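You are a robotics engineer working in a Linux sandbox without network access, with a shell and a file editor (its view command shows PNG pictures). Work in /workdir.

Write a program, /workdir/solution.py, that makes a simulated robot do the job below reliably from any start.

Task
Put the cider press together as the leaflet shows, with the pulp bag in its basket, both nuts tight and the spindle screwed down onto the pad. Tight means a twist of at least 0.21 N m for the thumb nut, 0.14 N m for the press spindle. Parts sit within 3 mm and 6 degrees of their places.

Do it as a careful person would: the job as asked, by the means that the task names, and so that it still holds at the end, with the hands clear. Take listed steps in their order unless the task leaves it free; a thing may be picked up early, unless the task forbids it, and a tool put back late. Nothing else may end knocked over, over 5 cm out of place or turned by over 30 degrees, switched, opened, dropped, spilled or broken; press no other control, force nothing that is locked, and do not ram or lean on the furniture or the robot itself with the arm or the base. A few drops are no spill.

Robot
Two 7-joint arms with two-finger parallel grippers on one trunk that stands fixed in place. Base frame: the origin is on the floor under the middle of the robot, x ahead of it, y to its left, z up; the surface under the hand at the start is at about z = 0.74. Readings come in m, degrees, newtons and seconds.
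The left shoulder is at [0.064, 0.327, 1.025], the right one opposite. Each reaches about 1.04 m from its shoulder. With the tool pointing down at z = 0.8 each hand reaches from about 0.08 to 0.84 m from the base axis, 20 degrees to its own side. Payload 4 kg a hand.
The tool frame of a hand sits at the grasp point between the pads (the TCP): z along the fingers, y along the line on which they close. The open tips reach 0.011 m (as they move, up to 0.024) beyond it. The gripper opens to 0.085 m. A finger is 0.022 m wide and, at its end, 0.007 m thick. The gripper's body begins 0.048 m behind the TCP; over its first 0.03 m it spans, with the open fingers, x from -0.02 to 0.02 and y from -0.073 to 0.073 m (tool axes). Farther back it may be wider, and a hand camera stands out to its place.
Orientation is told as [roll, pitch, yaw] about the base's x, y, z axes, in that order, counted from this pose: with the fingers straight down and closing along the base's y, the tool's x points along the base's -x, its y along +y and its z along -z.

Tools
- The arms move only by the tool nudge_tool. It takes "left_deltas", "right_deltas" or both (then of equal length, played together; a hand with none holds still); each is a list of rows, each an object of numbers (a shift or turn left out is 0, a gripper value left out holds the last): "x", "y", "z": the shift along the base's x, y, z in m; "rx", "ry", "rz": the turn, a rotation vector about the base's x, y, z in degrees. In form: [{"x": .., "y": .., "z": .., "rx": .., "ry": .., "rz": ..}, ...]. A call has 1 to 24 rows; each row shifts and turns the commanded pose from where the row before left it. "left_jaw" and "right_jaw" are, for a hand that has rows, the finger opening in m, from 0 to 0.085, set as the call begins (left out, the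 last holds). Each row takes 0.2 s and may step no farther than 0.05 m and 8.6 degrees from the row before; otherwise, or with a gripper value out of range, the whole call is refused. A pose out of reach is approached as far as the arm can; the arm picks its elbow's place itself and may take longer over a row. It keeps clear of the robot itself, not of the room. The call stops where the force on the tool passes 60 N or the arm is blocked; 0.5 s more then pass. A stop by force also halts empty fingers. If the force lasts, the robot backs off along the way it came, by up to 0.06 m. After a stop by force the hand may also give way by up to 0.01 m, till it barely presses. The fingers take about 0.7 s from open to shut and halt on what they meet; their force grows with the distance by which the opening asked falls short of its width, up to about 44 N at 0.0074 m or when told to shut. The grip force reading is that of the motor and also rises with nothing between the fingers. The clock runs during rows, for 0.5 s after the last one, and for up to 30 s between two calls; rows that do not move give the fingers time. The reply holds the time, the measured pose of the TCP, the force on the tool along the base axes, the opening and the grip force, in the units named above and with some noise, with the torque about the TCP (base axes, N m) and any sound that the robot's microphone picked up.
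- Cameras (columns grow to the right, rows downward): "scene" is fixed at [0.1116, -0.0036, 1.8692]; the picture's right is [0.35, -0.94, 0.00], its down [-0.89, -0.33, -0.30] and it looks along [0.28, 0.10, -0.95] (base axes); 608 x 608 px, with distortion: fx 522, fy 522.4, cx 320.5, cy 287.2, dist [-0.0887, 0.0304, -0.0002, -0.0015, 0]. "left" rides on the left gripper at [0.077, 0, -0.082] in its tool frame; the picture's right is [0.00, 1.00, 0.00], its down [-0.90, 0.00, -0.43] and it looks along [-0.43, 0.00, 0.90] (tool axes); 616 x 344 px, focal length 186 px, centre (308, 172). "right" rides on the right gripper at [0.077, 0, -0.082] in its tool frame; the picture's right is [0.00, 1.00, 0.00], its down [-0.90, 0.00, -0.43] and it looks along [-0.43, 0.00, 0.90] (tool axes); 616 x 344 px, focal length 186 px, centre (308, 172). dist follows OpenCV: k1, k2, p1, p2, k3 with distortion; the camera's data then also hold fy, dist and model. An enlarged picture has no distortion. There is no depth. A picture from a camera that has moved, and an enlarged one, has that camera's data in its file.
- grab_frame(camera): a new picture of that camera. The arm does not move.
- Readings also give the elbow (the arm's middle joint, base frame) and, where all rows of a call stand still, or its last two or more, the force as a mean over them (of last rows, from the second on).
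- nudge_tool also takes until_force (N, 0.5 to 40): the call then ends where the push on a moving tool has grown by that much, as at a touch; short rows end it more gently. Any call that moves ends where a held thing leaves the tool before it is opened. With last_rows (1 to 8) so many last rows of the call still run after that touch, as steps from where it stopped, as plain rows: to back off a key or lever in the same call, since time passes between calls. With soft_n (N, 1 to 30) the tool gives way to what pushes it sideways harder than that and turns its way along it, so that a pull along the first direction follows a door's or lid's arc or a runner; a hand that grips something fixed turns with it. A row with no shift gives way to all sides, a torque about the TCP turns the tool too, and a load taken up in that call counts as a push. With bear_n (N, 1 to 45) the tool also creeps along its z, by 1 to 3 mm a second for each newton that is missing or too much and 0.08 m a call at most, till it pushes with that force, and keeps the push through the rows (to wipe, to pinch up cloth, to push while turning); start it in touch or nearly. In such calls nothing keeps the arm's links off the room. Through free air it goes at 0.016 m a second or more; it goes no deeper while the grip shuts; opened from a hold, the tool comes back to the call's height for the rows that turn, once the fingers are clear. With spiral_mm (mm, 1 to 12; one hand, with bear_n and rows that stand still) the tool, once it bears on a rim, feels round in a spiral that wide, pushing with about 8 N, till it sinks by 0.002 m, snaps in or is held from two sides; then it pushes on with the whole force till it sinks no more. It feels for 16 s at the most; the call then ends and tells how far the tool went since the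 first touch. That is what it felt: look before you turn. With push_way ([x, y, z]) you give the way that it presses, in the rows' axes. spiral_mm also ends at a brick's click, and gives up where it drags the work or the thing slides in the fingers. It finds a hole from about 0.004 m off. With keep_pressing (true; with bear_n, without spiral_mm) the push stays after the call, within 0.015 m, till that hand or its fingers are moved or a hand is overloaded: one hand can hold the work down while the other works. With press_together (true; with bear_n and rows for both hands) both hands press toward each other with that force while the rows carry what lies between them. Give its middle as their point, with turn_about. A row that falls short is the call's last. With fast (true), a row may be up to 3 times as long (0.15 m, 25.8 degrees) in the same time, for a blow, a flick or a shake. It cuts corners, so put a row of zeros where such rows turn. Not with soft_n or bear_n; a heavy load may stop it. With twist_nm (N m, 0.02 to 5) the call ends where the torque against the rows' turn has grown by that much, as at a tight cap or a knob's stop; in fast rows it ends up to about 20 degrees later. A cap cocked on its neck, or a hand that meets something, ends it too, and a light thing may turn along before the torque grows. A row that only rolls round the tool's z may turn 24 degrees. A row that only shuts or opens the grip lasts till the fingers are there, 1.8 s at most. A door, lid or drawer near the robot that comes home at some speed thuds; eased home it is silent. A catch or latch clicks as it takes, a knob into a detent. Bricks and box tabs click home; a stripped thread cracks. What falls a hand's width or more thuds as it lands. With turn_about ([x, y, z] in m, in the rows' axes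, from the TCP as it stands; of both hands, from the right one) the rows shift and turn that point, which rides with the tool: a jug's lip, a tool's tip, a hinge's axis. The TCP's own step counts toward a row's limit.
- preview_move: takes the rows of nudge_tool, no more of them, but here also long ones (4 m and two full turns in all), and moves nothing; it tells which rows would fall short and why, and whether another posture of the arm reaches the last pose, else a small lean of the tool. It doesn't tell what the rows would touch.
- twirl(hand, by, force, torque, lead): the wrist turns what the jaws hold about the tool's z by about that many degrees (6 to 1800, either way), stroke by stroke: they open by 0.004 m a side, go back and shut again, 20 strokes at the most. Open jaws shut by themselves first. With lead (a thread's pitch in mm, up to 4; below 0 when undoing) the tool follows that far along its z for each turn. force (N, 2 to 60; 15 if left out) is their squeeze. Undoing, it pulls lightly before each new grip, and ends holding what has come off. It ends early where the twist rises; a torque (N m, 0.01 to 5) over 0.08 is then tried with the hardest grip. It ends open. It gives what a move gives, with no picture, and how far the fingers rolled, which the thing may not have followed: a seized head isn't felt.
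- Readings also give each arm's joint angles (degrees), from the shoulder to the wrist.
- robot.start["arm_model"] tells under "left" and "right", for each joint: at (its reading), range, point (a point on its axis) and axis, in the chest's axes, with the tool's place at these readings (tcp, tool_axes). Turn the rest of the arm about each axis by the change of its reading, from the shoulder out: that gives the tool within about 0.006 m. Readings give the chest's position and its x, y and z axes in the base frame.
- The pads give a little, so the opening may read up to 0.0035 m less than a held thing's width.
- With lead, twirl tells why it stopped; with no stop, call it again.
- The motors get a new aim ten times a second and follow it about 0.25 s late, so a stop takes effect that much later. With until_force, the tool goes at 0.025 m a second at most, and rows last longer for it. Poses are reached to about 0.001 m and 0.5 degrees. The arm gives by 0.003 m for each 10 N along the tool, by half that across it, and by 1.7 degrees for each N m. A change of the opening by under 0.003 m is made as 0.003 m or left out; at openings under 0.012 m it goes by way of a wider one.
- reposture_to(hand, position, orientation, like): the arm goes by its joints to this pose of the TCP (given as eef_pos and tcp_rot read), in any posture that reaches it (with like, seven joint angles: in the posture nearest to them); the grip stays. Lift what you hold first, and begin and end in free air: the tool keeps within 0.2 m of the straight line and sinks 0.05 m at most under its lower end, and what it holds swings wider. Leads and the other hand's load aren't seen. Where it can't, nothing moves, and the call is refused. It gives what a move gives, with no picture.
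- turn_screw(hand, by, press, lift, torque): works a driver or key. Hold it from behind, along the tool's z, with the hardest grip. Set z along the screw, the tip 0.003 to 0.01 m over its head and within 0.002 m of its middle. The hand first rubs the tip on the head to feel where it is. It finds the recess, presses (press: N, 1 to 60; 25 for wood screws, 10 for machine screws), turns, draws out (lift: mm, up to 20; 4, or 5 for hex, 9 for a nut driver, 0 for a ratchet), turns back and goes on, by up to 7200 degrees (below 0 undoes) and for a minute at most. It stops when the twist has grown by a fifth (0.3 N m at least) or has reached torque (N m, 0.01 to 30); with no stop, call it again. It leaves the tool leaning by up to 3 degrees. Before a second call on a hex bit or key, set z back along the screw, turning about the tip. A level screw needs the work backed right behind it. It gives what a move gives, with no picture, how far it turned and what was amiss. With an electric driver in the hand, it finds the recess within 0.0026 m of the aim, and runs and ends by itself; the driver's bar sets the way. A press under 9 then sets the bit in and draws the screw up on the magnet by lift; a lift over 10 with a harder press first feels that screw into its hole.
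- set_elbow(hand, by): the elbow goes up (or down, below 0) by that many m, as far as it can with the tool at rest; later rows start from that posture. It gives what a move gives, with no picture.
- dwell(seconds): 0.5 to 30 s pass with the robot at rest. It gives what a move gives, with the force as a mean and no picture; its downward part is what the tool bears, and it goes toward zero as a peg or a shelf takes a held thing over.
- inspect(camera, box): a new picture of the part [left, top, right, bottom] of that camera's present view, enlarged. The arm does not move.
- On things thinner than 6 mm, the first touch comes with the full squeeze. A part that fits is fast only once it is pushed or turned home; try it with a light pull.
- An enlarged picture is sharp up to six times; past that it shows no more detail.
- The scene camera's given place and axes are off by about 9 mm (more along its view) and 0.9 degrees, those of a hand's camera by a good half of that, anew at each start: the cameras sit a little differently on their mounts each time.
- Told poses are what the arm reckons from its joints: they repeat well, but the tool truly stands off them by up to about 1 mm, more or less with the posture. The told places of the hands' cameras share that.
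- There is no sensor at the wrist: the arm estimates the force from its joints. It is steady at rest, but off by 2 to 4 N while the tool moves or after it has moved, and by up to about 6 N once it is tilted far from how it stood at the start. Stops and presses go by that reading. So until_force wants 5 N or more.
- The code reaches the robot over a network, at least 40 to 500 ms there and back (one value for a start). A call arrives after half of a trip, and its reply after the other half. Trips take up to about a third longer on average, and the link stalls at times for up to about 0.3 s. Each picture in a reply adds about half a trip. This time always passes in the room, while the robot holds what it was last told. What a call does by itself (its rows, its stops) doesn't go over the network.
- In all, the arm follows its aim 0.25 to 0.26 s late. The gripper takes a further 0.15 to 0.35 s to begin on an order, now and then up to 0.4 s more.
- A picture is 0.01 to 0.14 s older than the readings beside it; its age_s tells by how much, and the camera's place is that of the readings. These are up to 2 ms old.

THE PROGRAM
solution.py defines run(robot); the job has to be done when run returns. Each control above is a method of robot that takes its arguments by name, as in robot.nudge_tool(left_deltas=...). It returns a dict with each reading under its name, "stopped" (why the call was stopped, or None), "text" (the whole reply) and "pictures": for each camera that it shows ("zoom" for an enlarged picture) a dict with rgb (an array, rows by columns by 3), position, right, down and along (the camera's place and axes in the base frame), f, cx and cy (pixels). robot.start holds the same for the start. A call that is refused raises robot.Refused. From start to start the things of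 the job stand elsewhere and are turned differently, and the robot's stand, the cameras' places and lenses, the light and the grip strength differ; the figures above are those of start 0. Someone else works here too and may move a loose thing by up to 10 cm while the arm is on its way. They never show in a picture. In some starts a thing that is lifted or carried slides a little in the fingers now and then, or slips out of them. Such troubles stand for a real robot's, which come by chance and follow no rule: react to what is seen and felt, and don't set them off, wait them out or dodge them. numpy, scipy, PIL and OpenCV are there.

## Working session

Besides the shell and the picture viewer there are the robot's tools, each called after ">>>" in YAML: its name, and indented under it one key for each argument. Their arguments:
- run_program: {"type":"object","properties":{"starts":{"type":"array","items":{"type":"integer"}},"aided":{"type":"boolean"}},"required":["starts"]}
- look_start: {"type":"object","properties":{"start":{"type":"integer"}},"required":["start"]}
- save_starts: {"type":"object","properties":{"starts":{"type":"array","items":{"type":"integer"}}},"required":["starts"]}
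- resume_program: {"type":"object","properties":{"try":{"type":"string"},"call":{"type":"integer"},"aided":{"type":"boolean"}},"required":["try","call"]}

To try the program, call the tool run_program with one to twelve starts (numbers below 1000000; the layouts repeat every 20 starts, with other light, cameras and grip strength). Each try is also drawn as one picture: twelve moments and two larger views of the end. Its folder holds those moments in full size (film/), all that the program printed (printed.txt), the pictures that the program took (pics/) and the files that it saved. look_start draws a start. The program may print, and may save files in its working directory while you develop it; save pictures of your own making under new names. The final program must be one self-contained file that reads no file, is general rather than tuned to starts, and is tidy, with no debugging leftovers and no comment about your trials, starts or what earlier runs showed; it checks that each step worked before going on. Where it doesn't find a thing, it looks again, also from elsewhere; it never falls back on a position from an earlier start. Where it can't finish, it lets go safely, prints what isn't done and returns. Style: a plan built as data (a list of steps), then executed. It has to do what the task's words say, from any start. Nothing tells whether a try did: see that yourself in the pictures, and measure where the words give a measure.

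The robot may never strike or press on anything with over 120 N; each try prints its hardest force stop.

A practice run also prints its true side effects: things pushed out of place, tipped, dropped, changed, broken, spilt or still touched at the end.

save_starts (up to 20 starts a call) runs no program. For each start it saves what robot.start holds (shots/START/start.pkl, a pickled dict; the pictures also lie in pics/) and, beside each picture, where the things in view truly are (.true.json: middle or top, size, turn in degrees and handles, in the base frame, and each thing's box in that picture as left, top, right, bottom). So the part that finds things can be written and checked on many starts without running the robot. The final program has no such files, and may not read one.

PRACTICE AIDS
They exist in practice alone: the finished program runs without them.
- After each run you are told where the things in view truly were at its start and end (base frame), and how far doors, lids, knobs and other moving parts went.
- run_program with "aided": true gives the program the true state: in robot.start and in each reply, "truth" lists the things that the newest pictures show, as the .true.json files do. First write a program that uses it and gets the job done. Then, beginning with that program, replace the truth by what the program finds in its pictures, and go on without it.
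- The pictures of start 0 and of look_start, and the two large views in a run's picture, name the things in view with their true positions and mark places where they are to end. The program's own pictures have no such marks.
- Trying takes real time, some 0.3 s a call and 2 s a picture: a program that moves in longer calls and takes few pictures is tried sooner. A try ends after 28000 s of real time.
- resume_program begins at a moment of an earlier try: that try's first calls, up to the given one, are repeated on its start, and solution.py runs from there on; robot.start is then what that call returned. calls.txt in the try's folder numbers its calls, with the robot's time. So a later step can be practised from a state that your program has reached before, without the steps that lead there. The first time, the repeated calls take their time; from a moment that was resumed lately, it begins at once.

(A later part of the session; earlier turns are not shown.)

>>> run_program:
  starts: [150,137,157,156,161,162,163,164]

```text
start 150: the program ran to its end; ended at 1910 s after 1127 calls; force stops 0; side effects: none; picture: runs/053_start150/film.png
truly, at the start (base frame, m): press base middle [0.433, 0.052, 0.831], turned 161.0 degrees; pocket ring middle [0.367, 0.337, 0.752], turned -97.0 degrees; stave middle [0.488, 0.444, 0.792], turned -89.0 degrees; stave middle [0.489, 0.378, 0.792], turned -89.0 degrees; stave middle [0.49, 0.312, 0.792], turned -89.0 degrees; stave middle [0.491, 0.246, 0.792], turned -89.0 degrees; stave middle [0.533, 0.445, 0.792], turned -89.0 degrees; stave middle [0.534, 0.379, 0.792], turned -89.0 degrees; stave middle [0.535, 0.313, 0.792], turned -89.0 degrees; stave middle [0.536, 0.247, 0.792], turned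 -89.0 degrees; top hoop middle [0.361, -0.181, 0.75], turned -92.0 degrees; pulp bag middle [0.702, 0.372, 0.784], turned -87.0 degrees; pressing plate middle [0.385, -0.414, 0.755], turned -177.0 degrees; pressure pad middle [0.484, -0.189, 0.748], turned -43.0 degrees; cross beam middle [0.616, -0.248, 0.748], turned -91.0 degrees; thumb nut middle [0.492, -0.272, 0.747], turned 118.0 degrees
truly, at the end (base frame, m): press base middle [0.433, 0.052, 0.831], turned 161.0 degrees; pocket ring middle [0.415, 0.034, 0.793], turned -156.0 degrees; stave middle [0.474, 0.446, 0.792], turned -92.0 degrees; stave middle [0.356, 0.032, 0.827], turned -89.0 degrees; stave middle [0.41, 0.087, 0.833], turned 1.0 degrees; stave middle [0.464, 0.034, 0.835], turned -89.0 degrees; stave middle [0.519, 0.445, 0.792], turned -92.0 degrees; stave middle [0.375, -0.006, 0.827], turned -44.0 degrees; stave middle [0.373, 0.07, 0.83], turned -134.0 degrees; stave middle [0.447, 0.071, 0.835], turned -44.0 degrees; top hoop middle [0.361, -0.181, 0.75], turned -92.0 degrees; pulp bag middle [0.702, 0.372, 0.784], turned -87.0 degrees; pressing plate middle [0.385, -0.414, 0.755], turned -177.0 degrees; pressure pad middle [0.484, -0.189, 0.748], turned -43.0 degrees; cross beam middle [0.616, -0.248, 0.748], turned -91.0 degrees; thumb nut middle [0.492, -0.272, 0.747], turned 118.0 degrees
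stand stave 2 in its pocket: the stave does not go into its place
stand stave 2 in its pocket: the stave is not where it should be
stand stave 2 in its pocket: the stave is not where it should be
stand stave 3 in its pocket: the stave does not sit right
stand stave 4 in its pocket: the stave does not sit right
stand stave 5 in its pocket: the stave does not go into its place
stand stave 5 in its pocket: the stave does not go into its place
stand stave 5 in its pocket: the stave does not go into its place
stand stave 5 in its pocket: the stave does not go into its place
stand stave 6 in its pocket: the stave does not sit right
stand stave 6 in its pocket: the stave does not sit right
stand stave 6 in its pocket: the stave does not go into its place
stand stave 6 in its pocket: the stave is not where it should be
stand stave 6 in its pocket: the fingers met something on their way to the stave
Stopped: the fingers met something on their way to the stave. Not done: stand stave 6 in its pocket; stand stave 7 in its pocket; stand stave 8 in its pocket; set the top hoop on the staves; put the pulp bag in the basket; lay the pressing plate on the bag; set the pressure pad on the plate; lay the cross beam over the studs; start the first thumb nut on its thread; tighten the first thumb nut; start the second thumb nut on its thread; tighten the second thumb nut; start the spindle on its thread; tighten the spindle; take the hands away

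start 137: the program ran to its end; ended at 1811 s after 718 calls; force stops 0; side effects: none; picture: runs/053_start137/film.png
truly, at the start (base frame, m): press base middle [0.552, -0.007, 0.831], turned -96.0 degrees; pocket ring middle [0.415, 0.287, 0.752], turned -71.0 degrees; stave middle [0.547, 0.404, 0.792], turned -88.0 degrees; stave middle [0.55, 0.338, 0.792], turned -88.0 degrees; stave middle [0.552, 0.272, 0.792], turned -88.0 degrees; stave middle [0.554, 0.206, 0.792], turned -88.0 degrees; stave middle [0.592, 0.406, 0.792], turned -88.0 degrees; stave middle [0.595, 0.34, 0.792], turned -88.0 degrees; stave middle [0.597, 0.274, 0.792], turned -88.0 degrees; stave middle [0.599, 0.208, 0.792], turned -88.0 degrees; top hoop middle [0.413, -0.253, 0.75], turned -1.0 degrees; pulp bag middle [0.355, 0.447, 0.784], turned 102.0 degrees; pressing plate middle [0.387, -0.421, 0.755], turned 146.0 degrees; pressure pad middle [0.54, -0.488, 0.748], turned -5.0 degrees; cross beam middle [0.619, -0.322, 0.748], turned -88.0 degrees; thumb nut middle [0.764, -0.34, 0.747], turned -152.0 degrees
truly, at the end (base frame, m): press base middle [0.552, -0.007, 0.831], turned -96.0 degrees; pocket ring middle [0.564, -0.009, 0.788], turned -51.0 degrees; stave middle [0.616, 0.006, 0.826], turned -74.0 degrees; stave middle [0.539, -0.057, 0.826], turned -28.0 degrees; stave middle [0.517, 0.016, 0.826], turned -118.0 degrees; stave middle [0.549, 0.042, 0.826], turned -163.0 degrees; stave middle [0.612, -0.035, 0.826], turned -118.0 degrees; stave middle [0.58, -0.061, 0.826], turned 16.0 degrees; stave middle [0.513, -0.025, 0.826], turned -73.0 degrees; stave middle [0.59, 0.038, 0.826], turned 152.0 degrees; top hoop middle [0.563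, -0.01, 0.864], turned 39.0 degrees; pulp bag middle [0.563, -0.009, 0.826], turned 36.0 degrees; pressing plate middle [0.564, -0.009, 0.863], turned -171.0 degrees; pressure pad middle [0.564, -0.009, 0.88], turned 50.0 degrees; cross beam middle [0.564, -0.008, 0.904], turned -95.0 degrees; thumb nut middle [0.552, -0.126, 0.919], turned -107.0 degrees
The press is put together.

start 157: the program ran to its end; ended at 1554 s after 733 calls; force stops 0; side effects: none; picture: runs/053_start157/film.png
truly, at the start (base frame, m): press base middle [0.552, -0.007, 0.831], turned -96.0 degrees; pocket ring middle [0.415, 0.287, 0.752], turned -71.0 degrees; stave middle [0.547, 0.404, 0.792], turned -88.0 degrees; stave middle [0.55, 0.338, 0.792], turned -88.0 degrees; stave middle [0.552, 0.272, 0.792], turned -88.0 degrees; stave middle [0.554, 0.206, 0.792], turned -88.0 degrees; stave middle [0.592, 0.406, 0.792], turned -88.0 degrees; stave middle [0.595, 0.34, 0.792], turned -88.0 degrees; stave middle [0.597, 0.274, 0.792], turned -88.0 degrees; stave middle [0.599, 0.208, 0.792], turned -88.0 degrees; top hoop middle [0.413, -0.253, 0.75], turned -1.0 degrees; pulp bag middle [0.355, 0.447, 0.784], turned 102.0 degrees; pressing plate middle [0.387, -0.421, 0.755], turned 146.0 degrees; pressure pad middle [0.54, -0.488, 0.748], turned -5.0 degrees; cross beam middle [0.619, -0.322, 0.748], turned -88.0 degrees; thumb nut middle [0.764, -0.34, 0.747], turned -152.0 degrees
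truly, at the end (base frame, m): press base middle [0.552, -0.007, 0.831], turned -96.0 degrees; pocket ring middle [0.564, -0.009, 0.788], turned -51.0 degrees; stave middle [0.615, 0.006, 0.826], turned -73.0 degrees; stave middle [0.538, -0.057, 0.826], turned -29.0 degrees; stave middle [0.516, 0.016, 0.826], turned -119.0 degrees; stave middle [0.549, 0.042, 0.826], turned -164.0 degrees; stave middle [0.611, -0.035, 0.826], turned -118.0 degrees; stave middle [0.579, -0.061, 0.826], turned 16.0 degrees; stave middle [0.513, -0.025, 0.826], turned -73.0 degrees; stave middle [0.589, 0.038, 0.826], turned 151.0 degrees; top hoop middle [0.563, -0.009, 0.864], turned 39.0 degrees; pulp bag middle [0.563, -0.009, 0.826], turned 66.0 degrees; pressing plate middle [0.562, -0.008, 0.863], turned -174.0 degrees; pressure pad middle [0.562, -0.008, 0.88], turned 49.0 degrees; cross beam middle [0.564, -0.008, 0.904], turned -96.0 degrees; thumb nut middle [0.552, -0.126, 0.919], turned -135.0 degrees
put the pulp bag in the basket: the pulp bag is not where it should be
The press is put together.

start 156: the program ran to its end; ended at 1673 s after 750 calls; force stops 0; side effects: none; picture: runs/053_start156/film.png
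truly, at the start (base frame, m): press base middle [0.43, -0.002, 0.831], turned -92.0 degrees; pocket ring middle [0.308, 0.221, 0.752], turned -90.0 degrees; stave middle [0.463, 0.429, 0.792], turned -100.0 degrees; stave middle [0.452, 0.364, 0.792], turned -100.0 degrees; stave middle [0.44, 0.299, 0.792], turned -100.0 degrees; stave middle [0.429, 0.234, 0.792], turned -100.0 degrees; stave middle [0.508, 0.421, 0.792], turned -100.0 degrees; stave middle [0.496, 0.356, 0.792], turned -100.0 degrees; stave middle [0.484, 0.291, 0.792], turned -100.0 degrees; stave middle [0.473, 0.226, 0.792], turned -100.0 degrees; top hoop middle [0.281, -0.24, 0.75], turned -99.0 degrees; pulp bag middle [0.306, 0.417, 0.784], turned 88.0 degrees; pressing plate middle [0.337, -0.489, 0.755], turned -95.0 degrees; pressure pad middle [0.266, 0.072, 0.748], turned 165.0 degrees; cross beam middle [0.454, -0.356, 0.748], turned -85.0 degrees; thumb nut middle [0.277, -0.39, 0.747], turned -146.0 degrees
truly, at the end (base frame, m): press base middle [0.43, -0.002, 0.831], turned -92.0 degrees; pocket ring middle [0.441, -0.003, 0.788], turned 178.0 degrees; stave middle [0.391, -0.022, 0.826], turned -69.0 degrees; stave middle [0.392, 0.019, 0.826], turned -114.0 degrees; stave middle [0.463, 0.046, 0.826], turned -24.0 degrees; stave middle [0.49, -0.025, 0.826], turned -114.0 degrees; stave middle [0.418, -0.052, 0.826], turned -24.0 degrees; stave middle [0.423, 0.048, 0.826], turned 21.0 degrees; stave middle [0.491, 0.016, 0.826], turned -69.0 degrees; stave middle [0.46, -0.054, 0.826], turned -159.0 degrees; top hoop middle [0.441, -0.003, 0.864], turned -92.0 degrees; pulp bag middle [0.44, -0.002, 0.826], turned 24.0 degrees; pressing plate middle [0.441, -0.002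, 0.863], turned -37.0 degrees; pressure pad middle [0.441, -0.002, 0.88], turned 179.0 degrees; cross beam middle [0.441, -0.001, 0.904], turned -92.0 degrees; thumb nut middle [0.437, -0.12, 0.919], turned -10.0 degrees
put the pulp bag in the basket: the pulp bag is not where it should be
start the spindle on its thread: the left arm was held up
start the spindle on its thread: the spindle does not go into its place
start the spindle on its thread: the left arm was held up
The press is put together.

start 161: the program ran to its end; ended at 1422 s after 617 calls; force stops 0; side effects: none; picture: runs/053_start161/film.png
truly, at the start (base frame, m): press base middle [0.401, 0.096, 0.831], turned -90.0 degrees; pocket ring middle [0.238, 0.376, 0.752], turned 77.0 degrees; stave middle [0.42, 0.524, 0.792], turned -96.0 degrees; stave middle [0.413, 0.459, 0.792], turned -96.0 degrees; stave middle [0.406, 0.393, 0.792], turned -96.0 degrees; stave middle [0.398, 0.327, 0.792], turned -96.0 degrees; stave middle [0.465, 0.519, 0.792], turned -96.0 degrees; stave middle [0.458, 0.454, 0.792], turned -96.0 degrees; stave middle [0.451, 0.388, 0.792], turned -96.0 degrees; stave middle [0.443, 0.322, 0.792], turned -96.0 degrees; top hoop middle [0.326, -0.153, 0.75], turned -107.0 degrees; pulp bag middle [0.278, 0.621, 0.784], turned 48.0 degrees; pressing plate middle [0.298, -0.322, 0.755], turned -28.0 degrees; pressure pad middle [0.582, 0.214, 0.748], turned 46.0 degrees; cross beam middle [0.509, -0.253, 0.748], turned -97.0 degrees; thumb nut middle [0.542, 0.093, 0.747], turned 148.0 degrees
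truly, at the end (base frame, m): press base middle [0.401, 0.096, 0.831], turned -90.0 degrees; pocket ring middle [0.413, 0.096, 0.788], turned 1.0 degrees; stave middle [0.435, 0.047, 0.826], turned -157.0 degrees; stave middle [0.362, 0.115, 0.826], turned 69.0 degrees; stave middle [0.391, 0.145, 0.826], turned 24.0 degrees; stave middle [0.462, 0.117, 0.826], turned 114.0 degrees; stave middle [0.393, 0.045, 0.826], turned 159.0 degrees; stave middle [0.364, 0.074, 0.826], turned -66.0 degrees; stave middle [0.432, 0.146, 0.826], turned -21.0 degrees; stave middle [0.463, 0.076, 0.826], turned 69.0 degrees; top hoop middle [0.412, 0.096, 0.864], turned -89.0 degrees; pulp bag middle [0.412, 0.095, 0.826], turned -42.0 degrees; pressing plate middle [0.412, 0.097, 0.863], turned 17.0 degrees; pressure pad middle [0.412, 0.097, 0.88], turned 16.0 degrees; cross beam middle [0.412, 0.096, 0.904], turned -89.0 degrees; thumb nut middle [0.411, 0.214, 0.919], turned -118.0 degrees
The press is put together.

start 162: the program ran to its end; ended at 1599 s after 663 calls; force stops 0; side effects: none; picture: runs/053_start162/film.png
truly, at the start (base frame, m): press base middle [0.468, -0.018, 0.831], turned -10.0 degrees; pocket ring middle [0.372, 0.243, 0.752], turned -95.0 degrees; stave middle [0.579, 0.439, 0.792], turned -110.0 degrees; stave middle [0.557, 0.377, 0.792], turned -110.0 degrees; stave middle [0.534, 0.315, 0.792], turned -110.0 degrees; stave middle [0.512, 0.253, 0.792], turned -110.0 degrees; stave middle [0.621, 0.424, 0.792], turned -110.0 degrees; stave middle [0.599, 0.362, 0.792], turned -110.0 degrees; stave middle [0.577, 0.3, 0.792], turned -110.0 degrees; stave middle [0.554, 0.237, 0.792], turned -110.0 degrees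; top hoop middle [0.412, -0.245, 0.75], turned -93.0 degrees; pulp bag middle [0.396, 0.433, 0.784], turned -26.0 degrees; pressing plate middle [0.363, -0.474, 0.755], turned -65.0 degrees; pressure pad middle [0.678, -0.006, 0.748], turned -82.0 degrees; cross beam middle [0.554, -0.415, 0.748], turned 101.0 degrees; thumb nut middle [0.773, -0.321, 0.747], turned 170.0 degrees
truly, at the end (base frame, m): press base middle [0.468, -0.018, 0.831], turned -10.0 degrees; pocket ring middle [0.471, -0.007, 0.788], turned -145.0 degrees; stave middle [0.483, -0.059, 0.826], turned -167.0 degrees; stave middle [0.426, 0.022, 0.826], turned 58.0 degrees; stave middle [0.459, 0.046, 0.826], turned 13.0 degrees; stave middle [0.523, 0.005, 0.826], turned -77.0 degrees; stave middle [0.442, -0.053, 0.826], turned 148.0 degrees; stave middle [0.418, -0.019, 0.826], turned -77.0 degrees; stave middle [0.5, 0.039, 0.826], turned -32.0 degrees; stave middle [0.516, -0.035, 0.826], turned -122.0 degrees; top hoop middle [0.47, -0.006, 0.864], turned -55.0 degrees; pulp bag middle [0.472, -0.006, 0.826], turned -80.0 degrees; pressing plate middle [0.471, -0.007, 0.863], turned 3.0 degrees; pressure pad middle [0.47, -0.006, 0.88], turned -62.0 degrees; cross beam middle [0.47, -0.006, 0.904], turned -10.0 degrees; thumb nut middle [0.587, -0.027, 0.919], turned -141.0 degrees
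The press is put together.

start 163: the program ran to its end; ended at 1354 s after 628 calls; force stops 0; side effects: none; picture: runs/053_start163/film.png
truly, at the start (base frame, m): press base middle [0.389, 0.108, 0.831], turned -171.0 degrees; pocket ring middle [0.295, 0.325, 0.752], turned -100.0 degrees; stave middle [0.474, 0.563, 0.792], turned -98.0 degrees; stave middle [0.465, 0.498, 0.792], turned -98.0 degrees; stave middle [0.456, 0.432, 0.792], turned -98.0 degrees; stave middle [0.447, 0.367, 0.792], turned -98.0 degrees; stave middle [0.519, 0.557, 0.792], turned -98.0 degrees; stave middle [0.51, 0.491, 0.792], turned -98.0 degrees; stave middle [0.501, 0.426, 0.792], turned -98.0 degrees; stave middle [0.492, 0.361, 0.792], turned -98.0 degrees; top hoop middle [0.338, -0.135, 0.75], turned -169.0 degrees; pulp bag middle [0.334, 0.502, 0.784], turned 76.0 degrees; pressing plate middle [0.404, -0.36, 0.755], turned 90.0 degrees; pressure pad middle [0.491, -0.1, 0.748], turned -90.0 degrees; cross beam middle [0.57, -0.188, 0.748], turned 82.0 degrees; thumb nut middle [0.624, 0.015, 0.747], turned 57.0 degrees
truly, at the end (base frame, m): press base middle [0.389, 0.108, 0.831], turned -171.0 degrees; pocket ring middle [0.391, 0.097, 0.788], turned -126.0 degrees; stave middle [0.419, 0.051, 0.826], turned -149.0 degrees; stave middle [0.344, 0.069, 0.826], turned 122.0 degrees; stave middle [0.363, 0.143, 0.826], turned 31.0 degrees; stave middle [0.403, 0.149, 0.826], turned -14.0 degrees; stave middle [0.444, 0.084, 0.826], turned -104.0 degrees; stave middle [0.378, 0.045, 0.826], turned 167.0 degrees; stave middle [0.338, 0.109, 0.826], turned -104.0 degrees; stave middle [0.437, 0.125, 0.826], turned -58.0 degrees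; top hoop middle [0.391, 0.097, 0.864], turned -171.0 degrees; pulp bag middle [0.391, 0.097, 0.826], turned -6.0 degrees; pressing plate middle [0.392, 0.097, 0.863], turned 158.0 degrees; pressure pad middle [0.392, 0.096, 0.88], turned -67.0 degrees; cross beam middle [0.392, 0.097, 0.904], turned 9.0 degrees; thumb nut middle [0.508, 0.115, 0.919], turned -166.0 degrees
The press is put together.

start 164: the program ran to its end; ended at 1661 s after 695 calls; force stops 0; side effects: none; picture: runs/053_start164/film.png
truly, at the start (base frame, m): press base middle [0.397, -0.035, 0.831], turned 179.0 degrees; pocket ring middle [0.341, 0.22, 0.752], turned -82.0 degrees; stave middle [0.475, 0.375, 0.792], turned -91.0 degrees; stave middle [0.474, 0.309, 0.792], turned -91.0 degrees; stave middle [0.474, 0.243, 0.792], turned -91.0 degrees; stave middle [0.473, 0.177, 0.792], turned -91.0 degrees; stave middle [0.52, 0.375, 0.792], turned -91.0 degrees; stave middle [0.519, 0.309, 0.792], turned -91.0 degrees; stave middle [0.519, 0.243, 0.792], turned -91.0 degrees; stave middle [0.518, 0.177, 0.792], turned -91.0 degrees; top hoop middle [0.388, -0.29, 0.75], turned 79.0 degrees; pulp bag middle [0.333, 0.401, 0.784], turned -51.0 degrees; pressing plate middle [0.338, -0.518, 0.755], turned -56.0 degrees; pressure pad middle [0.639, -0.162, 0.748], turned 69.0 degrees; cross beam middle [0.529, -0.312, 0.748], turned -81.0 degrees; thumb nut middle [0.62, -0.306, 0.747], turned -24.0 degrees
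truly, at the end (base frame, m): press base middle [0.397, -0.035, 0.831], turned 179.0 degrees; pocket ring middle [0.397, -0.047, 0.788], turned -92.0 degrees; stave middle [0.416, -0.097, 0.826], turned -160.0 degrees; stave middle [0.347, -0.065, 0.826], turned -70.0 degrees; stave middle [0.378, 0.004, 0.826], turned -160.0 degrees; stave middle [0.447, -0.028, 0.826], turned -69.0 degrees; stave middle [0.445, -0.069, 0.826], turned -114.0 degrees; stave middle [0.374, -0.096, 0.826], turned -25.0 degrees; stave middle [0.348, -0.024, 0.826], turned -115.0 degrees; stave middle [0.42, 0.002, 0.826], turned -25.0 degrees; top hoop middle [0.396, -0.047, 0.864], turned 133.0 degrees; pulp bag middle [0.396, -0.046, 0.826], turned -113.0 degrees; pressing plate middle [0.397, -0.046, 0.863], turned 18.0 degrees; pressure pad middle [0.397, -0.046, 0.88], turned 83.0 degrees; cross beam middle [0.397, -0.046, 0.904], turned 179.0 degrees; thumb nut middle [0.514, -0.049, 0.919], turned 95.0 degrees
The press is put together.
```

```bash
cd /workdir; grep -E "^CAL|calfit|FOUND" runs/053_start150/log.txt | cut -c1-150; grep -h "^CAL" runs/053_*/log.txt | cut -c1-100; ./S 053_start150 1 150; ./S 053_start150 2 150;  ./S 053_start150 3 150 | head -50
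```

```text
   calfit 0.71
CAL left [  0.5   5.7 -14.2   0.4  -0.2   0.1] [ 0.41 -0.17  0.11] 10.1s
   calfit 0.74
CAL right [-0.1 -1.7 -4.7  0.  -0.   0.1] [ 0.02 -0.01  0.1 ] 6.8s
CAL left [-3.4  2.2 -0.9 -0.3 -0.3 -0.2] [-0.34 -0.32 -0.22] 10.0s
CAL right [ 0.2 -0.2 -1.  -0.6  0.  -0.3] [-0.56  0.01 -0.29] 6.9s
CAL left [  0.5   5.7 -14.2   0.4  -0.2   0.1] [ 0.41 -0.17  0.11] 10.1s
CAL right [-0.1 -1.7 -4.7  0.  -0.   0.1] [ 0.02 -0.01  0.1 ] 6.8s
CAL left [-3.2  5.4  3.8  0.1 -0.2 -0.2] [ 0.11 -0.22 -0.21] 8.5s
CAL right [-2.5  0.5  2.  -0.4  0.5  0.7] [-0.36  0.51  0.74] 7.5s
CAL left [ 1.1 -1.9 -2.1 -0.  -0.2 -0.2] [-0.04 -0.18 -0.23] 8.0s
CAL right [ 0.3 -0.6 -6.2 -0.1 -0.4 -1.1] [-0.05 -0.4  -1.15] 7.8s
CAL left [-4.2  4.1  2.5 -0.   0.  -0.3] [-0.    0.03 -0.3 ] 8.8s
CAL right [ 0.8  3.2 -0.9  0.4 -0.2  0.1] [ 0.42 -0.18  0.14] 7.3s
CAL left [ 5.2 -8.  -3.1  0.6 -0.2 -0.1] [ 0.62 -0.25 -0.1 ] 7.3s
CAL right [-3.2 -7.4  8.1  0.2 -0.3 -0.1] [ 0.25 -0.35 -0.07] 7.5s
CAL left [ 0.9 -1.3  7.8 -0.4 -0.3 -0.3] [-0.39 -0.26 -0.33] 10.3s
CAL right [-0.9 -6.1 -8.6  0.2  0.2  0.1] [0.22 0.17 0.05] 6.5s
CAL left [-1.1 -0.   1.1  0.1  0.6 -0.3] [ 0.12  0.59 -0.33] 9.6s
CAL right [ 4.1  1.5  0.   0.5 -0.4 -0.1] [ 0.53 -0.35 -0.07] 6.5s
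STEP 1 set the pocket ring round the boss after call 41 cpu 39
CHOOSE pocket ring left [49.8895 20.6649 24. ] yaw 151 lean 0 final 0.2s
 refine pocket ring [-4. 0.4 -0. 0. 0. -0.2] 0.6
 refine pocket ring [-0.9 0.9 0. 0. 0. 2.4] 0.59
LOCATE pocket ring [-4. 0.4 -0. 0. 0. -0.2] 0.2s
HOLD 0.9s [ 1.2 0.3 11.4 0.6 0. -0.1] PRIOR 
 refine press base [ 1.3 -2.6 0. 0. 0. -0.8] 0.62
LINEUP [ -4.8 -0.4 -11.4 -0.6 -0. 0.9] 1.3s
#61 l 7r[0,0,-17.0,0,0,0] uf=10 p=[375.1 43.3 814.8] e=[-0.5 0.9 0.6][-0. -0.5 -0.2] F=[0 0 -1] Tz=0.08 w=16.9 q7=21
LOWER True [ 0.3 0.1 -5. ]
 refine pocket ring [-1.8 -1.9 0. 0. 0. -0.1] 0.56
 fit tip [-0.8 0.5 -1.9 0.6 0.9 -0. ] 0.54
CONFIRM pocket ring True [-1.8 -1.9 0. 0. 0. -0.1] 
STEP 2 stand stave 1 in its pocket after call 64 cpu 41
CHOOSE stave left (0, 0, 92) yaw 91 lean 0 final 0.2s
 refine stave [ 1.6 0.6 -0. 0. 0. -0.1] 0.91
LOCATE stave [-1.8 0.1 -0. 0. 0. -0.5] 0.9s
HOLD 0.1s [ 0. 0.1 9.8 -0. 0. 0. ] PRIOR 
 refine press base [-1.1 0.2 0. 0. 0. 0.1] 0.54
 refine pocket ring [-3.2 -0.3 0. 0. 0. -0.4] 0.58
LINEUP [-0.1 2.1 -9.8 0. 0. 0.3] 1.1s
#86 l 13r[0,0,-31.0,0,0,0] uf=10 p=[478.3 45.8 895.3] e=[1.1 -0.6 22.4][-0. -0.1 0.2] F=[0 0 2] Tz=0.02 w=8.6 q7=35 STOP=felt
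LOWER False [ 0.6 0.1 16.9]
HOLD 0.1s [-0. 0. -0.1 0. 0. 0. ] PRIOR 
 refine press base [-0.1 -0.1 -0. 0. 0. 0. ] 0.54
 refine pocket ring [-0.5 -0.1 0. 0. 0. 0.1] 0.6
LINEUP [-0.2 0.4 0.1 -0. -0. -0.1] 1.0s
#99 l 13r[0,0,-31.0,0,0,0] uf=10 p=[478.4 44. 874.3] e=[1.4 -0.7 1.4][-0. -0.1 -0. ] F=[0 0 3] Tz=0.05 w=8.6 q7=34
LOWER True [ 1. -0.4 -4. ]
 refine stave [-0.7 -2.1 0. 0. 0. 0.1] 0.43
 fit tip [-0.8 -1.3 1.1 -0.9 0.1 0. ] 0.46
CONFIRM stave True [-0.7 -2.1 0. 0. 0. 0.1] 
STEP 3 stand stave 2 in its pocket after call 102 cpu 45
CHOOSE stave left (0, 0, 92) yaw 90 lean 0 final 0.1s
 refine stave [ 1. -0.5 -0. 0. 0. -0.2] 0.83
LOCATE stave [ 1.3 -2.5 -0. 0. 0. -0.5] 1.3s
HOLD 0.1s [ 0. 0. 7.5 0. -0. 0. ] PRIOR 
 refine press base [ 0.1 -0.1 0. 0. 0. -0.1] 0.56
 refine pocket ring [-0.8 -1.3 0. 0. 0. -0.2] 0.58
LINEUP [-0.1 1.5 -7.5 -0. 0. 0.3] 0.8s
#127 l 13r[0,0,-31.0,0,0,0] uf=10 p=[459.6 82.4 893.8] e=[1.2 -0.7 22.8][0.2 0.1 -0.4] F=[1 1 -1] Tz=0.02 w=8.6 q7=-1 STOP=felt
LOWER False [ 0.7 0.3 17.9]
HOLD 0.1s [-0. 0. -0.2 0. 0. -0. ] PRIOR 
 refine press base [-0.4 -0. -0. 0. 0. -0.1] 0.56
 refine pocket ring [ 0. -0.3 0. 0. 0. 0.6] 0.6
LINEUP [-0. 0.1 0.2 0. -0. -0.5] 1.0s
#142 l 13r[0,0,-31.0,0,0,0] uf=10 p=[460. 81.4 892.8] e=[0.7 0.1 23.5][0. 0.2 0.4] F=[-1 0 0] Tz=0 w=8.6 q7=-2 STOP=felt
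LOWER False [ 0.1 0.4 17.1]
HOLD 0.1s [ 0. 0. -0.1 -0. -0. -0. ] PRIOR 
 refine press base [-0.1 -0.1 0. 0. 0. -0.1] 0.56
 refine pocket ring [-0.3 -0.2 0. 0. 0. 0.1] 0.6
LINEUP [-0.2 0.1 0.1 0. -0. -0. ] 1.0s
#157 l 13r[0,0,-31.0,0,0,0] uf=10 p=[458.8 82.6 892.3] e=[1.1 -0.6 23.7][0.1 -0.1 -0.2] F=[-1 0 -1] Tz=-0.02 w=8.6 q7=-2 STOP=felt
LOWER False [ 1.3 -0.5 16.7]
HOLD 0.1s [ 0. 0. -0.3 0. 0. -0. ] PRIOR 
 refine press base [-0. -0.1 0. 0. 0. 0.1] 0.57
 refine pocket ring [-0.4 -0. 0. 0. 0. 0.4] 0.6
LINEUP [-0.8 0. 0.3 0. -0. -0.5] 1.0s
#170 l 13r[0,0,-31.0,0,0,0] uf=10 p=[457.7 81.2 891.9] e=[-0.5 -0.3 22. ][0.3 -0.1 -0.1] F=[-1 0 0] Tz=0.09 w=8.6 q7=-2 STOP=felt
LOWER False [ 0.6 -0.4 16.7]
HOLD 0.2s [ 0. 0. -0.1 -0. 0. 0. ] PRIOR 
 refine press base [-0. 0.1 0. 0. 0. 0.1] 0.57
 refine pocket ring [-0.1 -0. 0. 0. 0. 0. ] 0.6
LINEUP [-0.2 0.1 0.1 0. -0. -0.1] 1.1s
#184 l 13r[0,0,-31.0,0,0,0] uf=10 p=[459.1 83.8 891.2] e=[0.2 -0.1 21.9][-0.3 0.3 0.2] F=[-2 0 0] Tz=0.15 w=8.6 q7=-1 STOP=felt
LOWER False [ 0.5 0.2 16. ]
PRINT stand stave 2 in its pocket: the stave does not go into its place
HOLD 0.2s [ 0. -0. 4.2 0. -0. -0. ] PRIOR 
LINEUP [-0. 0. -4.2 0. 0. 0. ] 0.3s
#197 l 5r[0,0,-11.0,0,0,0] uf=10 p=[359.5 230.1 832.9] e=[-0.1 -0.7 -1. ][0.1 0.3 -0.1] F=[0 0 0] Tz=0.15 w=8.6 q7=13
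LOWER True [-0.5 0.1 -6.5]
CHOOSE stave left (0, 0, 92) yaw 135 lean 0 final 0.0s
 guess stave 0 0.91 [0.347 0.239 0.74 ]
 guess stave 0 0.66 [0.452 0.353 0.74 ]
 guess stave 0 0.62 [0.449 0.32 0.74 ]
 guess stave 0 0.45 [0.455 0.284 0.74 ]
 guess stave 0 0.81 [0.434 0.317 0.767]
 guess stave 0 0.62 [0.467 0.314 0.767]
 guess stave 0 0.55 [0.431 0.35 0.767]
 guess stave 0 0.49 [0.407 0.143 0.767]
 guess stave 0 0.46 [0.479 0.272 0.767]
 guess stave 1 0.52 [0.218 0.09 0.744]
```

```bash
cd /workdir && ls && md5sum solution.py tmp/final_044.py && wc -l src/*.py && ls runs | tail -30
```

```text
L
S
body.py
build.py
calib_sift.py
dbg.py
dev.py
ed.py
explib.py
explib2.py
mont.py
pics
py
runs
shots
show.py
solution.py
src
src_026
src_029
src_032
src_033
src_034
src_035
src_043
start0
tmp
96ac19c227a244af20077be9a5c02f1e  solution.py
87cecd1984922fabb2ba1d49aecf9afc  tmp/final_044.py
   167 src/a_geom.py
   279 src/b_parts.py
   228 src/c_view.py
   377 src/d_find.py
   346 src/e_arm.py
   658 src/f_work.py
    43 src/g_plan.py
    11 src/z_main.py
  2109 total
044_start146
044_start147
044_start148
045_start137
046_start137
047_start137
048_start137
049_start137
050_start140
051_start142
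052_start149
052_start150
052_start151
052_start152
052_start153
052_start154
052_start155
052_start156
052_start157
052_start158
052_start159
052_start160
053_start137
053_start150
053_start156
053_start157
053_start161
053_start162
053_start163
053_start164
```

```bash
cd /workdir && cat src/c_view.py
```

```text
# ---------------------------------------------------------------- pictures

MOUNT = frame([0.077, 0, -0.081], unit(np.array([[0, 1, 0], [-0.9026, 0, -0.4304], [-0.4304, 0, 0.9026]])).T)
FOCAL, FULL_VIEW = 185.5, np.array([616, 344])


class View:
    """A picture of a hand camera; mount corrects that camera's told place and is shared by all its views."""

    def __init__(self, picture, mount, opening, load=()):
        self.rgb = picture["rgb"]
        self.f, self.centre = picture["f"], np.array([picture["cx"], picture["cy"]]) - 0.5
        axes = np.array([picture["right"], picture["down"], picture["along"]]).T
        self.told = frame(picture["position"], Rotation.from_matrix(axes).as_matrix())
        self.tool = self.told @ inverse(MOUNT)
        self.mount, self.opening = mount, opening
        self.hand = [(gripper_shape(round(opening, 3)), self.tool)]
        self.hand += [(shape, self.tool @ hold) for shape, hold in load]
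        self.size = np.array(self.rgb.shape[1::-1])
        light = np.log(cv2.GaussianBlur(self.rgb.astype(np.float32), (0, 0), 0.9) + 14)
        grey = light.mean(2, keepdims=True)
        channels = np.concatenate([grey, 1.6 * (light - grey)], 2)
        self.channels = channels - np.median(channels[grey[..., 0] >= np.median(grey)], 0)
        self.slopes = [[cv2.Sobel(channels, cv2.CV_32F, dx, 1 - dx, ksize=3, scale=1 / 8) for dx in (1, 0)]]
        self.grain = float(np.median(np.linalg.norm(self.slopes[0][0][::3, ::3], axis=2)))

    @property
    def pose(self):
        return self.told @ self.mount

    def shared_with(self, other):
        """This view with only the edges that another has too: those of what rides with the hand."""
        view = copy.copy(self)
        view.slopes = self.slopes + other.slopes
        return view

    def free(self, solids, z):
        """A mask of the pixels at which neither the hand nor these solids hide a level."""
        mask = np.ones(self.rgb.shape[:2], np.uint8)
        triangles = np.concatenate([apply(pose, shape.triangles) for shape, pose in [*self.hand, *solids]])
        pixels, depth = self.project(triangles[triangles[..., 2].min(1) > z])
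        for corners in pixels[(depth > 0.005).all(1)]:
            cv2.fillConvexPoly(mask, np.rint(corners).astype(np.int32), 0)
        return mask

    def project(self, points):
        """Pixels and depths of points."""
        local = apply(inverse(self.pose), points)
        depth = local[..., 2]
        return local[..., :2] / depth.clip(1e-3)[..., None] * self.f + self.centre, depth

    def inside(self, pixels, margin=3):
        return ((pixels >= margin) & (pixels <= self.size - 1 - margin)).all(-1)

    def contrast(self, pixels, normals, steps):
        """Strength of the picture's edges across the normals, at steps (px) along them."""
        tangents = normals[:, ::-1] * [1, -1]
        rows = [np.float32((pixels + side * tangents)[:, None] + normals[:, None] * steps[None, :, None])
                for side in (-1.5, 0, 1.5)]
        totals = [sum(cv2.remap(slopes[axis], where, None, cv2.INTER_LINEAR) * normals[:, None, None, axis]
                      for where in rows for axis in (0, 1)) for slopes in self.slopes]
        return np.linalg.norm(totals, axis=3).min(0) / 3

    def hidden(self, points, triangles):
        """Which points lie behind one of the triangles."""
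        camera = self.pose[:3, 3]
        a, b, c = (triangles[:, k] - camera for k in range(3))
        volume = (np.cross(a, b) * c).sum(1)
        pixels, depth = self.project(triangles)
        off = ((pixels < 0).all(1) | (pixels > self.size).all(1)).any(1) & (depth > 0).all(1)
        keep = (volume < -1e-13) & ~off & (depth > 0).any(1)
        a, b, c, volume = a[keep], b[keep], c[keep], volume[keep, None]
        rays = (points - camera).astype(np.float32)
        u, v, w = (rays @ (np.cross(p, q) / volume).T.astype(np.float32) for p, q in ((b, c), (c, a), (a, b)))
        beyond = 1 + 0.0008 / np.linalg.norm(rays, axis=1, keepdims=True)
        return ((u >= 0) & (v >= 0) & (w >= 0) & (u + v + w > beyond)).any(1)

    def outline(self, shape, pose, blockers=(), most=500):
        """Points on the shape's edges that this picture shows, and their directions (shape's frame)."""
        camera = apply(inverse(pose), self.pose[:3, 3])
        facing = np.einsum("eki,ei->ek", shape.normals, camera - shape.ends.mean(1)) > 0
        ends = shape.ends[(shape.crease & facing.any(1)) | (facing[:, 0] != facing[:, 1])]
        pixels, depth = self.project(apply(pose, ends))
        lengths = np.linalg.norm(np.diff(pixels.clip(-200, self.size + 200), axis=1)[:, 0], axis=1)
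        lengths *= (depth > 0.02).all(1)
        if lengths.sum() < 10:
            return np.zeros((0, 3)), np.zeros((0, 3))
        total = np.cumsum(lengths)
        marks = np.arange(1.0, total[-1], max(2.0, total[-1] / (2 * most)))
        index = np.searchsorted(total, marks)
        along = ends[index, 1] - ends[index, 0]
        points = ends[index, 1] - along * ((total[index] - marks) / lengths[index])[:, None]
        seen = self.inside(self.project(apply(pose, points))[0])
        points, along = points[seen], along[seen]
        solids = [(shape, pose), *blockers]
        if shape.behind_fingers:
            solids += [(s, p) for s, p in self.hand if s is not shape]
        seen = ~self.hidden(apply(pose, points), np.concatenate([apply(p, s.triangles) for s, p in solids]))
        return points[seen], unit(along[seen])


class Trace:
    """The edges that a picture has across a shape's outline.

    by_pose and by_mount tell how many pixels each point of the outline moves for a mm or a degree.
    """

    def __init__(self, view, outline, pose, axes, reach):
        points, along = apply(pose, outline[0]), outline[1] @ pose[:3, :3].T
        camera = view.pose
        self.pixels, depth = view.project(points)
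        normals = unit(view.project(points + 1e-4 * along)[0] - self.pixels)[:, ::-1] * [1, -1]
        local = apply(inverse(camera), points)
        pull = np.c_[normals, -(normals * local[:, :2]).sum(1) / depth] * (view.f / depth)[:, None]
        world = pull @ camera[:3, :3].T
        moments = np.radians(np.cross(points - axes[:3, 3], world))
        self.by_pose = np.c_[world @ axes[:3, :3] / 1000, moments @ axes[:3, :3]]
        self.by_mount = -np.c_[pull / 1000, np.radians(np.cross(local, pull))]
        self.steps = np.arange(-reach - 1, reach + 2.0)
        strength = view.contrast(self.pixels, normals, self.steps)
        left, middle, right = strength[:, :-2], strength[:, 1:-1], strength[:, 2:]
        floor = 0.008 + 2.5 * view.grain
        self.peaks = ((middle > left) & (middle >= right)) * middle ** 2 / (middle ** 2 + floor ** 2)
        self.places = self.steps[1:-1] + (0.5 * (right - left) / (2 * middle - left - right).clip(1e-9)).clip(-0.5, 0.5)

    def nearest(self, width):
        """Offset of the likeliest edge at each point, and how well it matches."""
        match = self.peaks * np.exp(-0.5 * (self.places / width) ** 2)
        rows, best = np.arange(len(match)), match.argmax(1)
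        return self.places[rows, best], match[rows, best]

    def votes(self, moves, width):
        """How well the edges match after each of these small moves."""
        span = self.peaks.shape[1]
        offsets = np.arange(span) - span // 2
        spread = np.zeros_like(self.peaks)
        for shift in range(-math.ceil(2 * width), math.ceil(2 * width) + 1):
            gap = np.roll(self.places, shift, 1) - offsets
            spread = np.maximum(spread, np.roll(self.peaks, shift, 1) * np.exp(-0.5 * (gap / width) ** 2))
        index = np.rint(self.by_pose @ moves.T).astype(int).clip(-(span // 2), span // 2) + span // 2
        return np.take_along_axis(spread, index, 1).sum(0)


def nudged(pose, axes, move):
    """The pose after a shift (mm) along these axes and a turn (degrees) about them."""
    return axes @ frame(move[:3] / 1000, turn(move[3:])) @ inverse(axes) @ pose


def sweep(shape, pose, views, span, axes=None, blockers=()):
    """The pose within the span (mm, degrees) whose outline lies on most edges."""
    span = np.array(span, float)
    axes = frame(pose[:3, 3]) if axes is None else axes
    for _ in range(2):
        outlines = [(v, v.outline(shape, pose, blockers, 250)) for v in views]
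        outlines = [(v, o) for v, o in outlines if len(o[0])]
        if not outlines:
            break
        rates = np.abs(np.concatenate([Trace(v, o, pose, axes, 1).by_pose for v, o in outlines]))
        rates = np.percentile(rates, 85, axis=0)
        width = 1.5
        while np.prod(2 * np.ceil(span * rates / width) + 1) > 6000:
            width *= 1.15
        counts = np.ceil(span * rates / width).astype(int)
        grids = [np.linspace(-s, s, 2 * n + 1) if n else [0.0] for s, n in zip(span, counts)]
        moves = np.stack(np.meshgrid(*grids), -1).reshape(-1, 6)
        reach = math.ceil(np.linalg.norm(span * rates) + 2 * width)
        votes = sum(Trace(v, o, pose, axes, reach).votes(moves, 0.8 * width) for v, o in outlines)
        pose = nudged(pose, axes, moves[votes.argmax()])
        span = np.minimum(span, np.maximum(0.3 * span, 2 * span / counts.clip(1)))
    return pose


def fit(shape, pose, views, doubt, axes=None, blockers=(), pad_views=(), widths=(4, 3, 2, 1.5, 1.2, 1.2)):
    """Lay a shape's outline on the pictures' edges; gives its pose and the share of the outline that matches.

    doubt holds how far each shift (mm) and turn (degrees) is expected to be off. With pictures of the
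    finger pads the views' common mount is corrected as well.
    """
    doubt = np.r_[doubt, np.array([3, 3, 3, 0.5, 0.5, 0.5]) * bool(pad_views)]
    axes = frame(pose[:3, 3]) if axes is None else axes
    pads = [(v, v.outline(pads_shape(v.opening), v.tool)) for v in pad_views]
    gone, share = np.zeros(12), 0.0
    for count, width in enumerate(widths):
        if count % 3 == 0:
            outlines = [(v, v.outline(shape, pose, blockers)) for v in views]
        traces = [Trace(v, o, pose, axes, math.ceil(3 * width)) for v, o in outlines if len(o[0])]
        if sum(len(t.pixels) for t in traces) < 12:
            return pose, 0.0
        for view, outline in pads:
            traces.append(Trace(view, outline, view.tool, axes, math.ceil(3 * width)))
            traces[-1].by_pose *= 0
        offsets, matches = np.concatenate([t.nearest(width) for t in traces], 1)
        rates = np.concatenate([np.c_[t.by_pose, t.by_mount] for t in traces]) * doubt
        weighted = rates.T * (matches / (4 * width ** 2))
        step = np.linalg.solve(weighted @ rates + np.eye(12), weighted @ offsets - gone)
        gone += step
        pose, share = nudged(pose, axes, (step * doubt)[:6]), float(matches.mean())
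        if pad_views:
            views[0].mount[:] = views[0].mount @ nudged(np.eye(4), np.eye(4), (step * doubt)[6:])
    return pose, share


def mount_by_pads(views):
    """Shift the camera's mount so that the finger pads, at several openings, are seen where they are."""
    found = []
    for view, depth in itertools.product(views, range(-20, 21, 4)):
        shape, axes = pads_shape(view.opening), frame(view.tool[:3, 3], view.pose[:3, :3])
        seen = sweep(shape, shifted(view.tool, axes[:3, 2] * depth / 1000), [view], (18, 18, 3, 0, 0, 0), axes)
        change = inverse(view.tool) @ fit(shape, seen, [view], (2, 2, 2, 0.5, 0.5, 0.5), axes)[0]
        shares = [fit(pads_shape(v.opening), v.tool @ change, [v], (0.3, 0.3, 0.3, 0, 0, 0), widths=(1.5, 1.2))[1]
                  for v in views]
        found.append((sum(shares), change[:3, 3]))
    views[0].mount[:3, 3] -= max(found, key=lambda guess: guess[0])[1] @ MOUNT[:3, :3]


def mount_by_turns(views, poses):
    """Turn the camera's mount about the TCP till a thing's poses, seen from several sides, agree; gives that pose."""
    rates, places = [], []
    for view, pose in zip(views, poses):
        ray = pose[:3, 3] + 0.05 * UP - view.pose[:3, 3]
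        moves = np.radians(np.cross(view.tool[:3, :3].T[:2], pose[:3, 3] + 0.05 * UP - view.tool[:3, 3]))
        rates.append(np.c_[np.eye(2), -(moves - np.outer(moves[:, 2] / ray[2], ray))[:, :2].T])
        places.append(pose[:2, 3])
    rates = np.concatenate([*rates, np.eye(4)[2:] * 0.0005])
    x, y, *tilt = np.linalg.lstsq(rates, np.concatenate([*places, [0, 0]]), rcond=None)[0]
    views[0].mount[:] = inverse(MOUNT) @ frame(rotation=turn([*tilt, 0])) @ MOUNT @ views[0].mount
    return frame([x, y, TABLE], poses[0][:3, :3])
```

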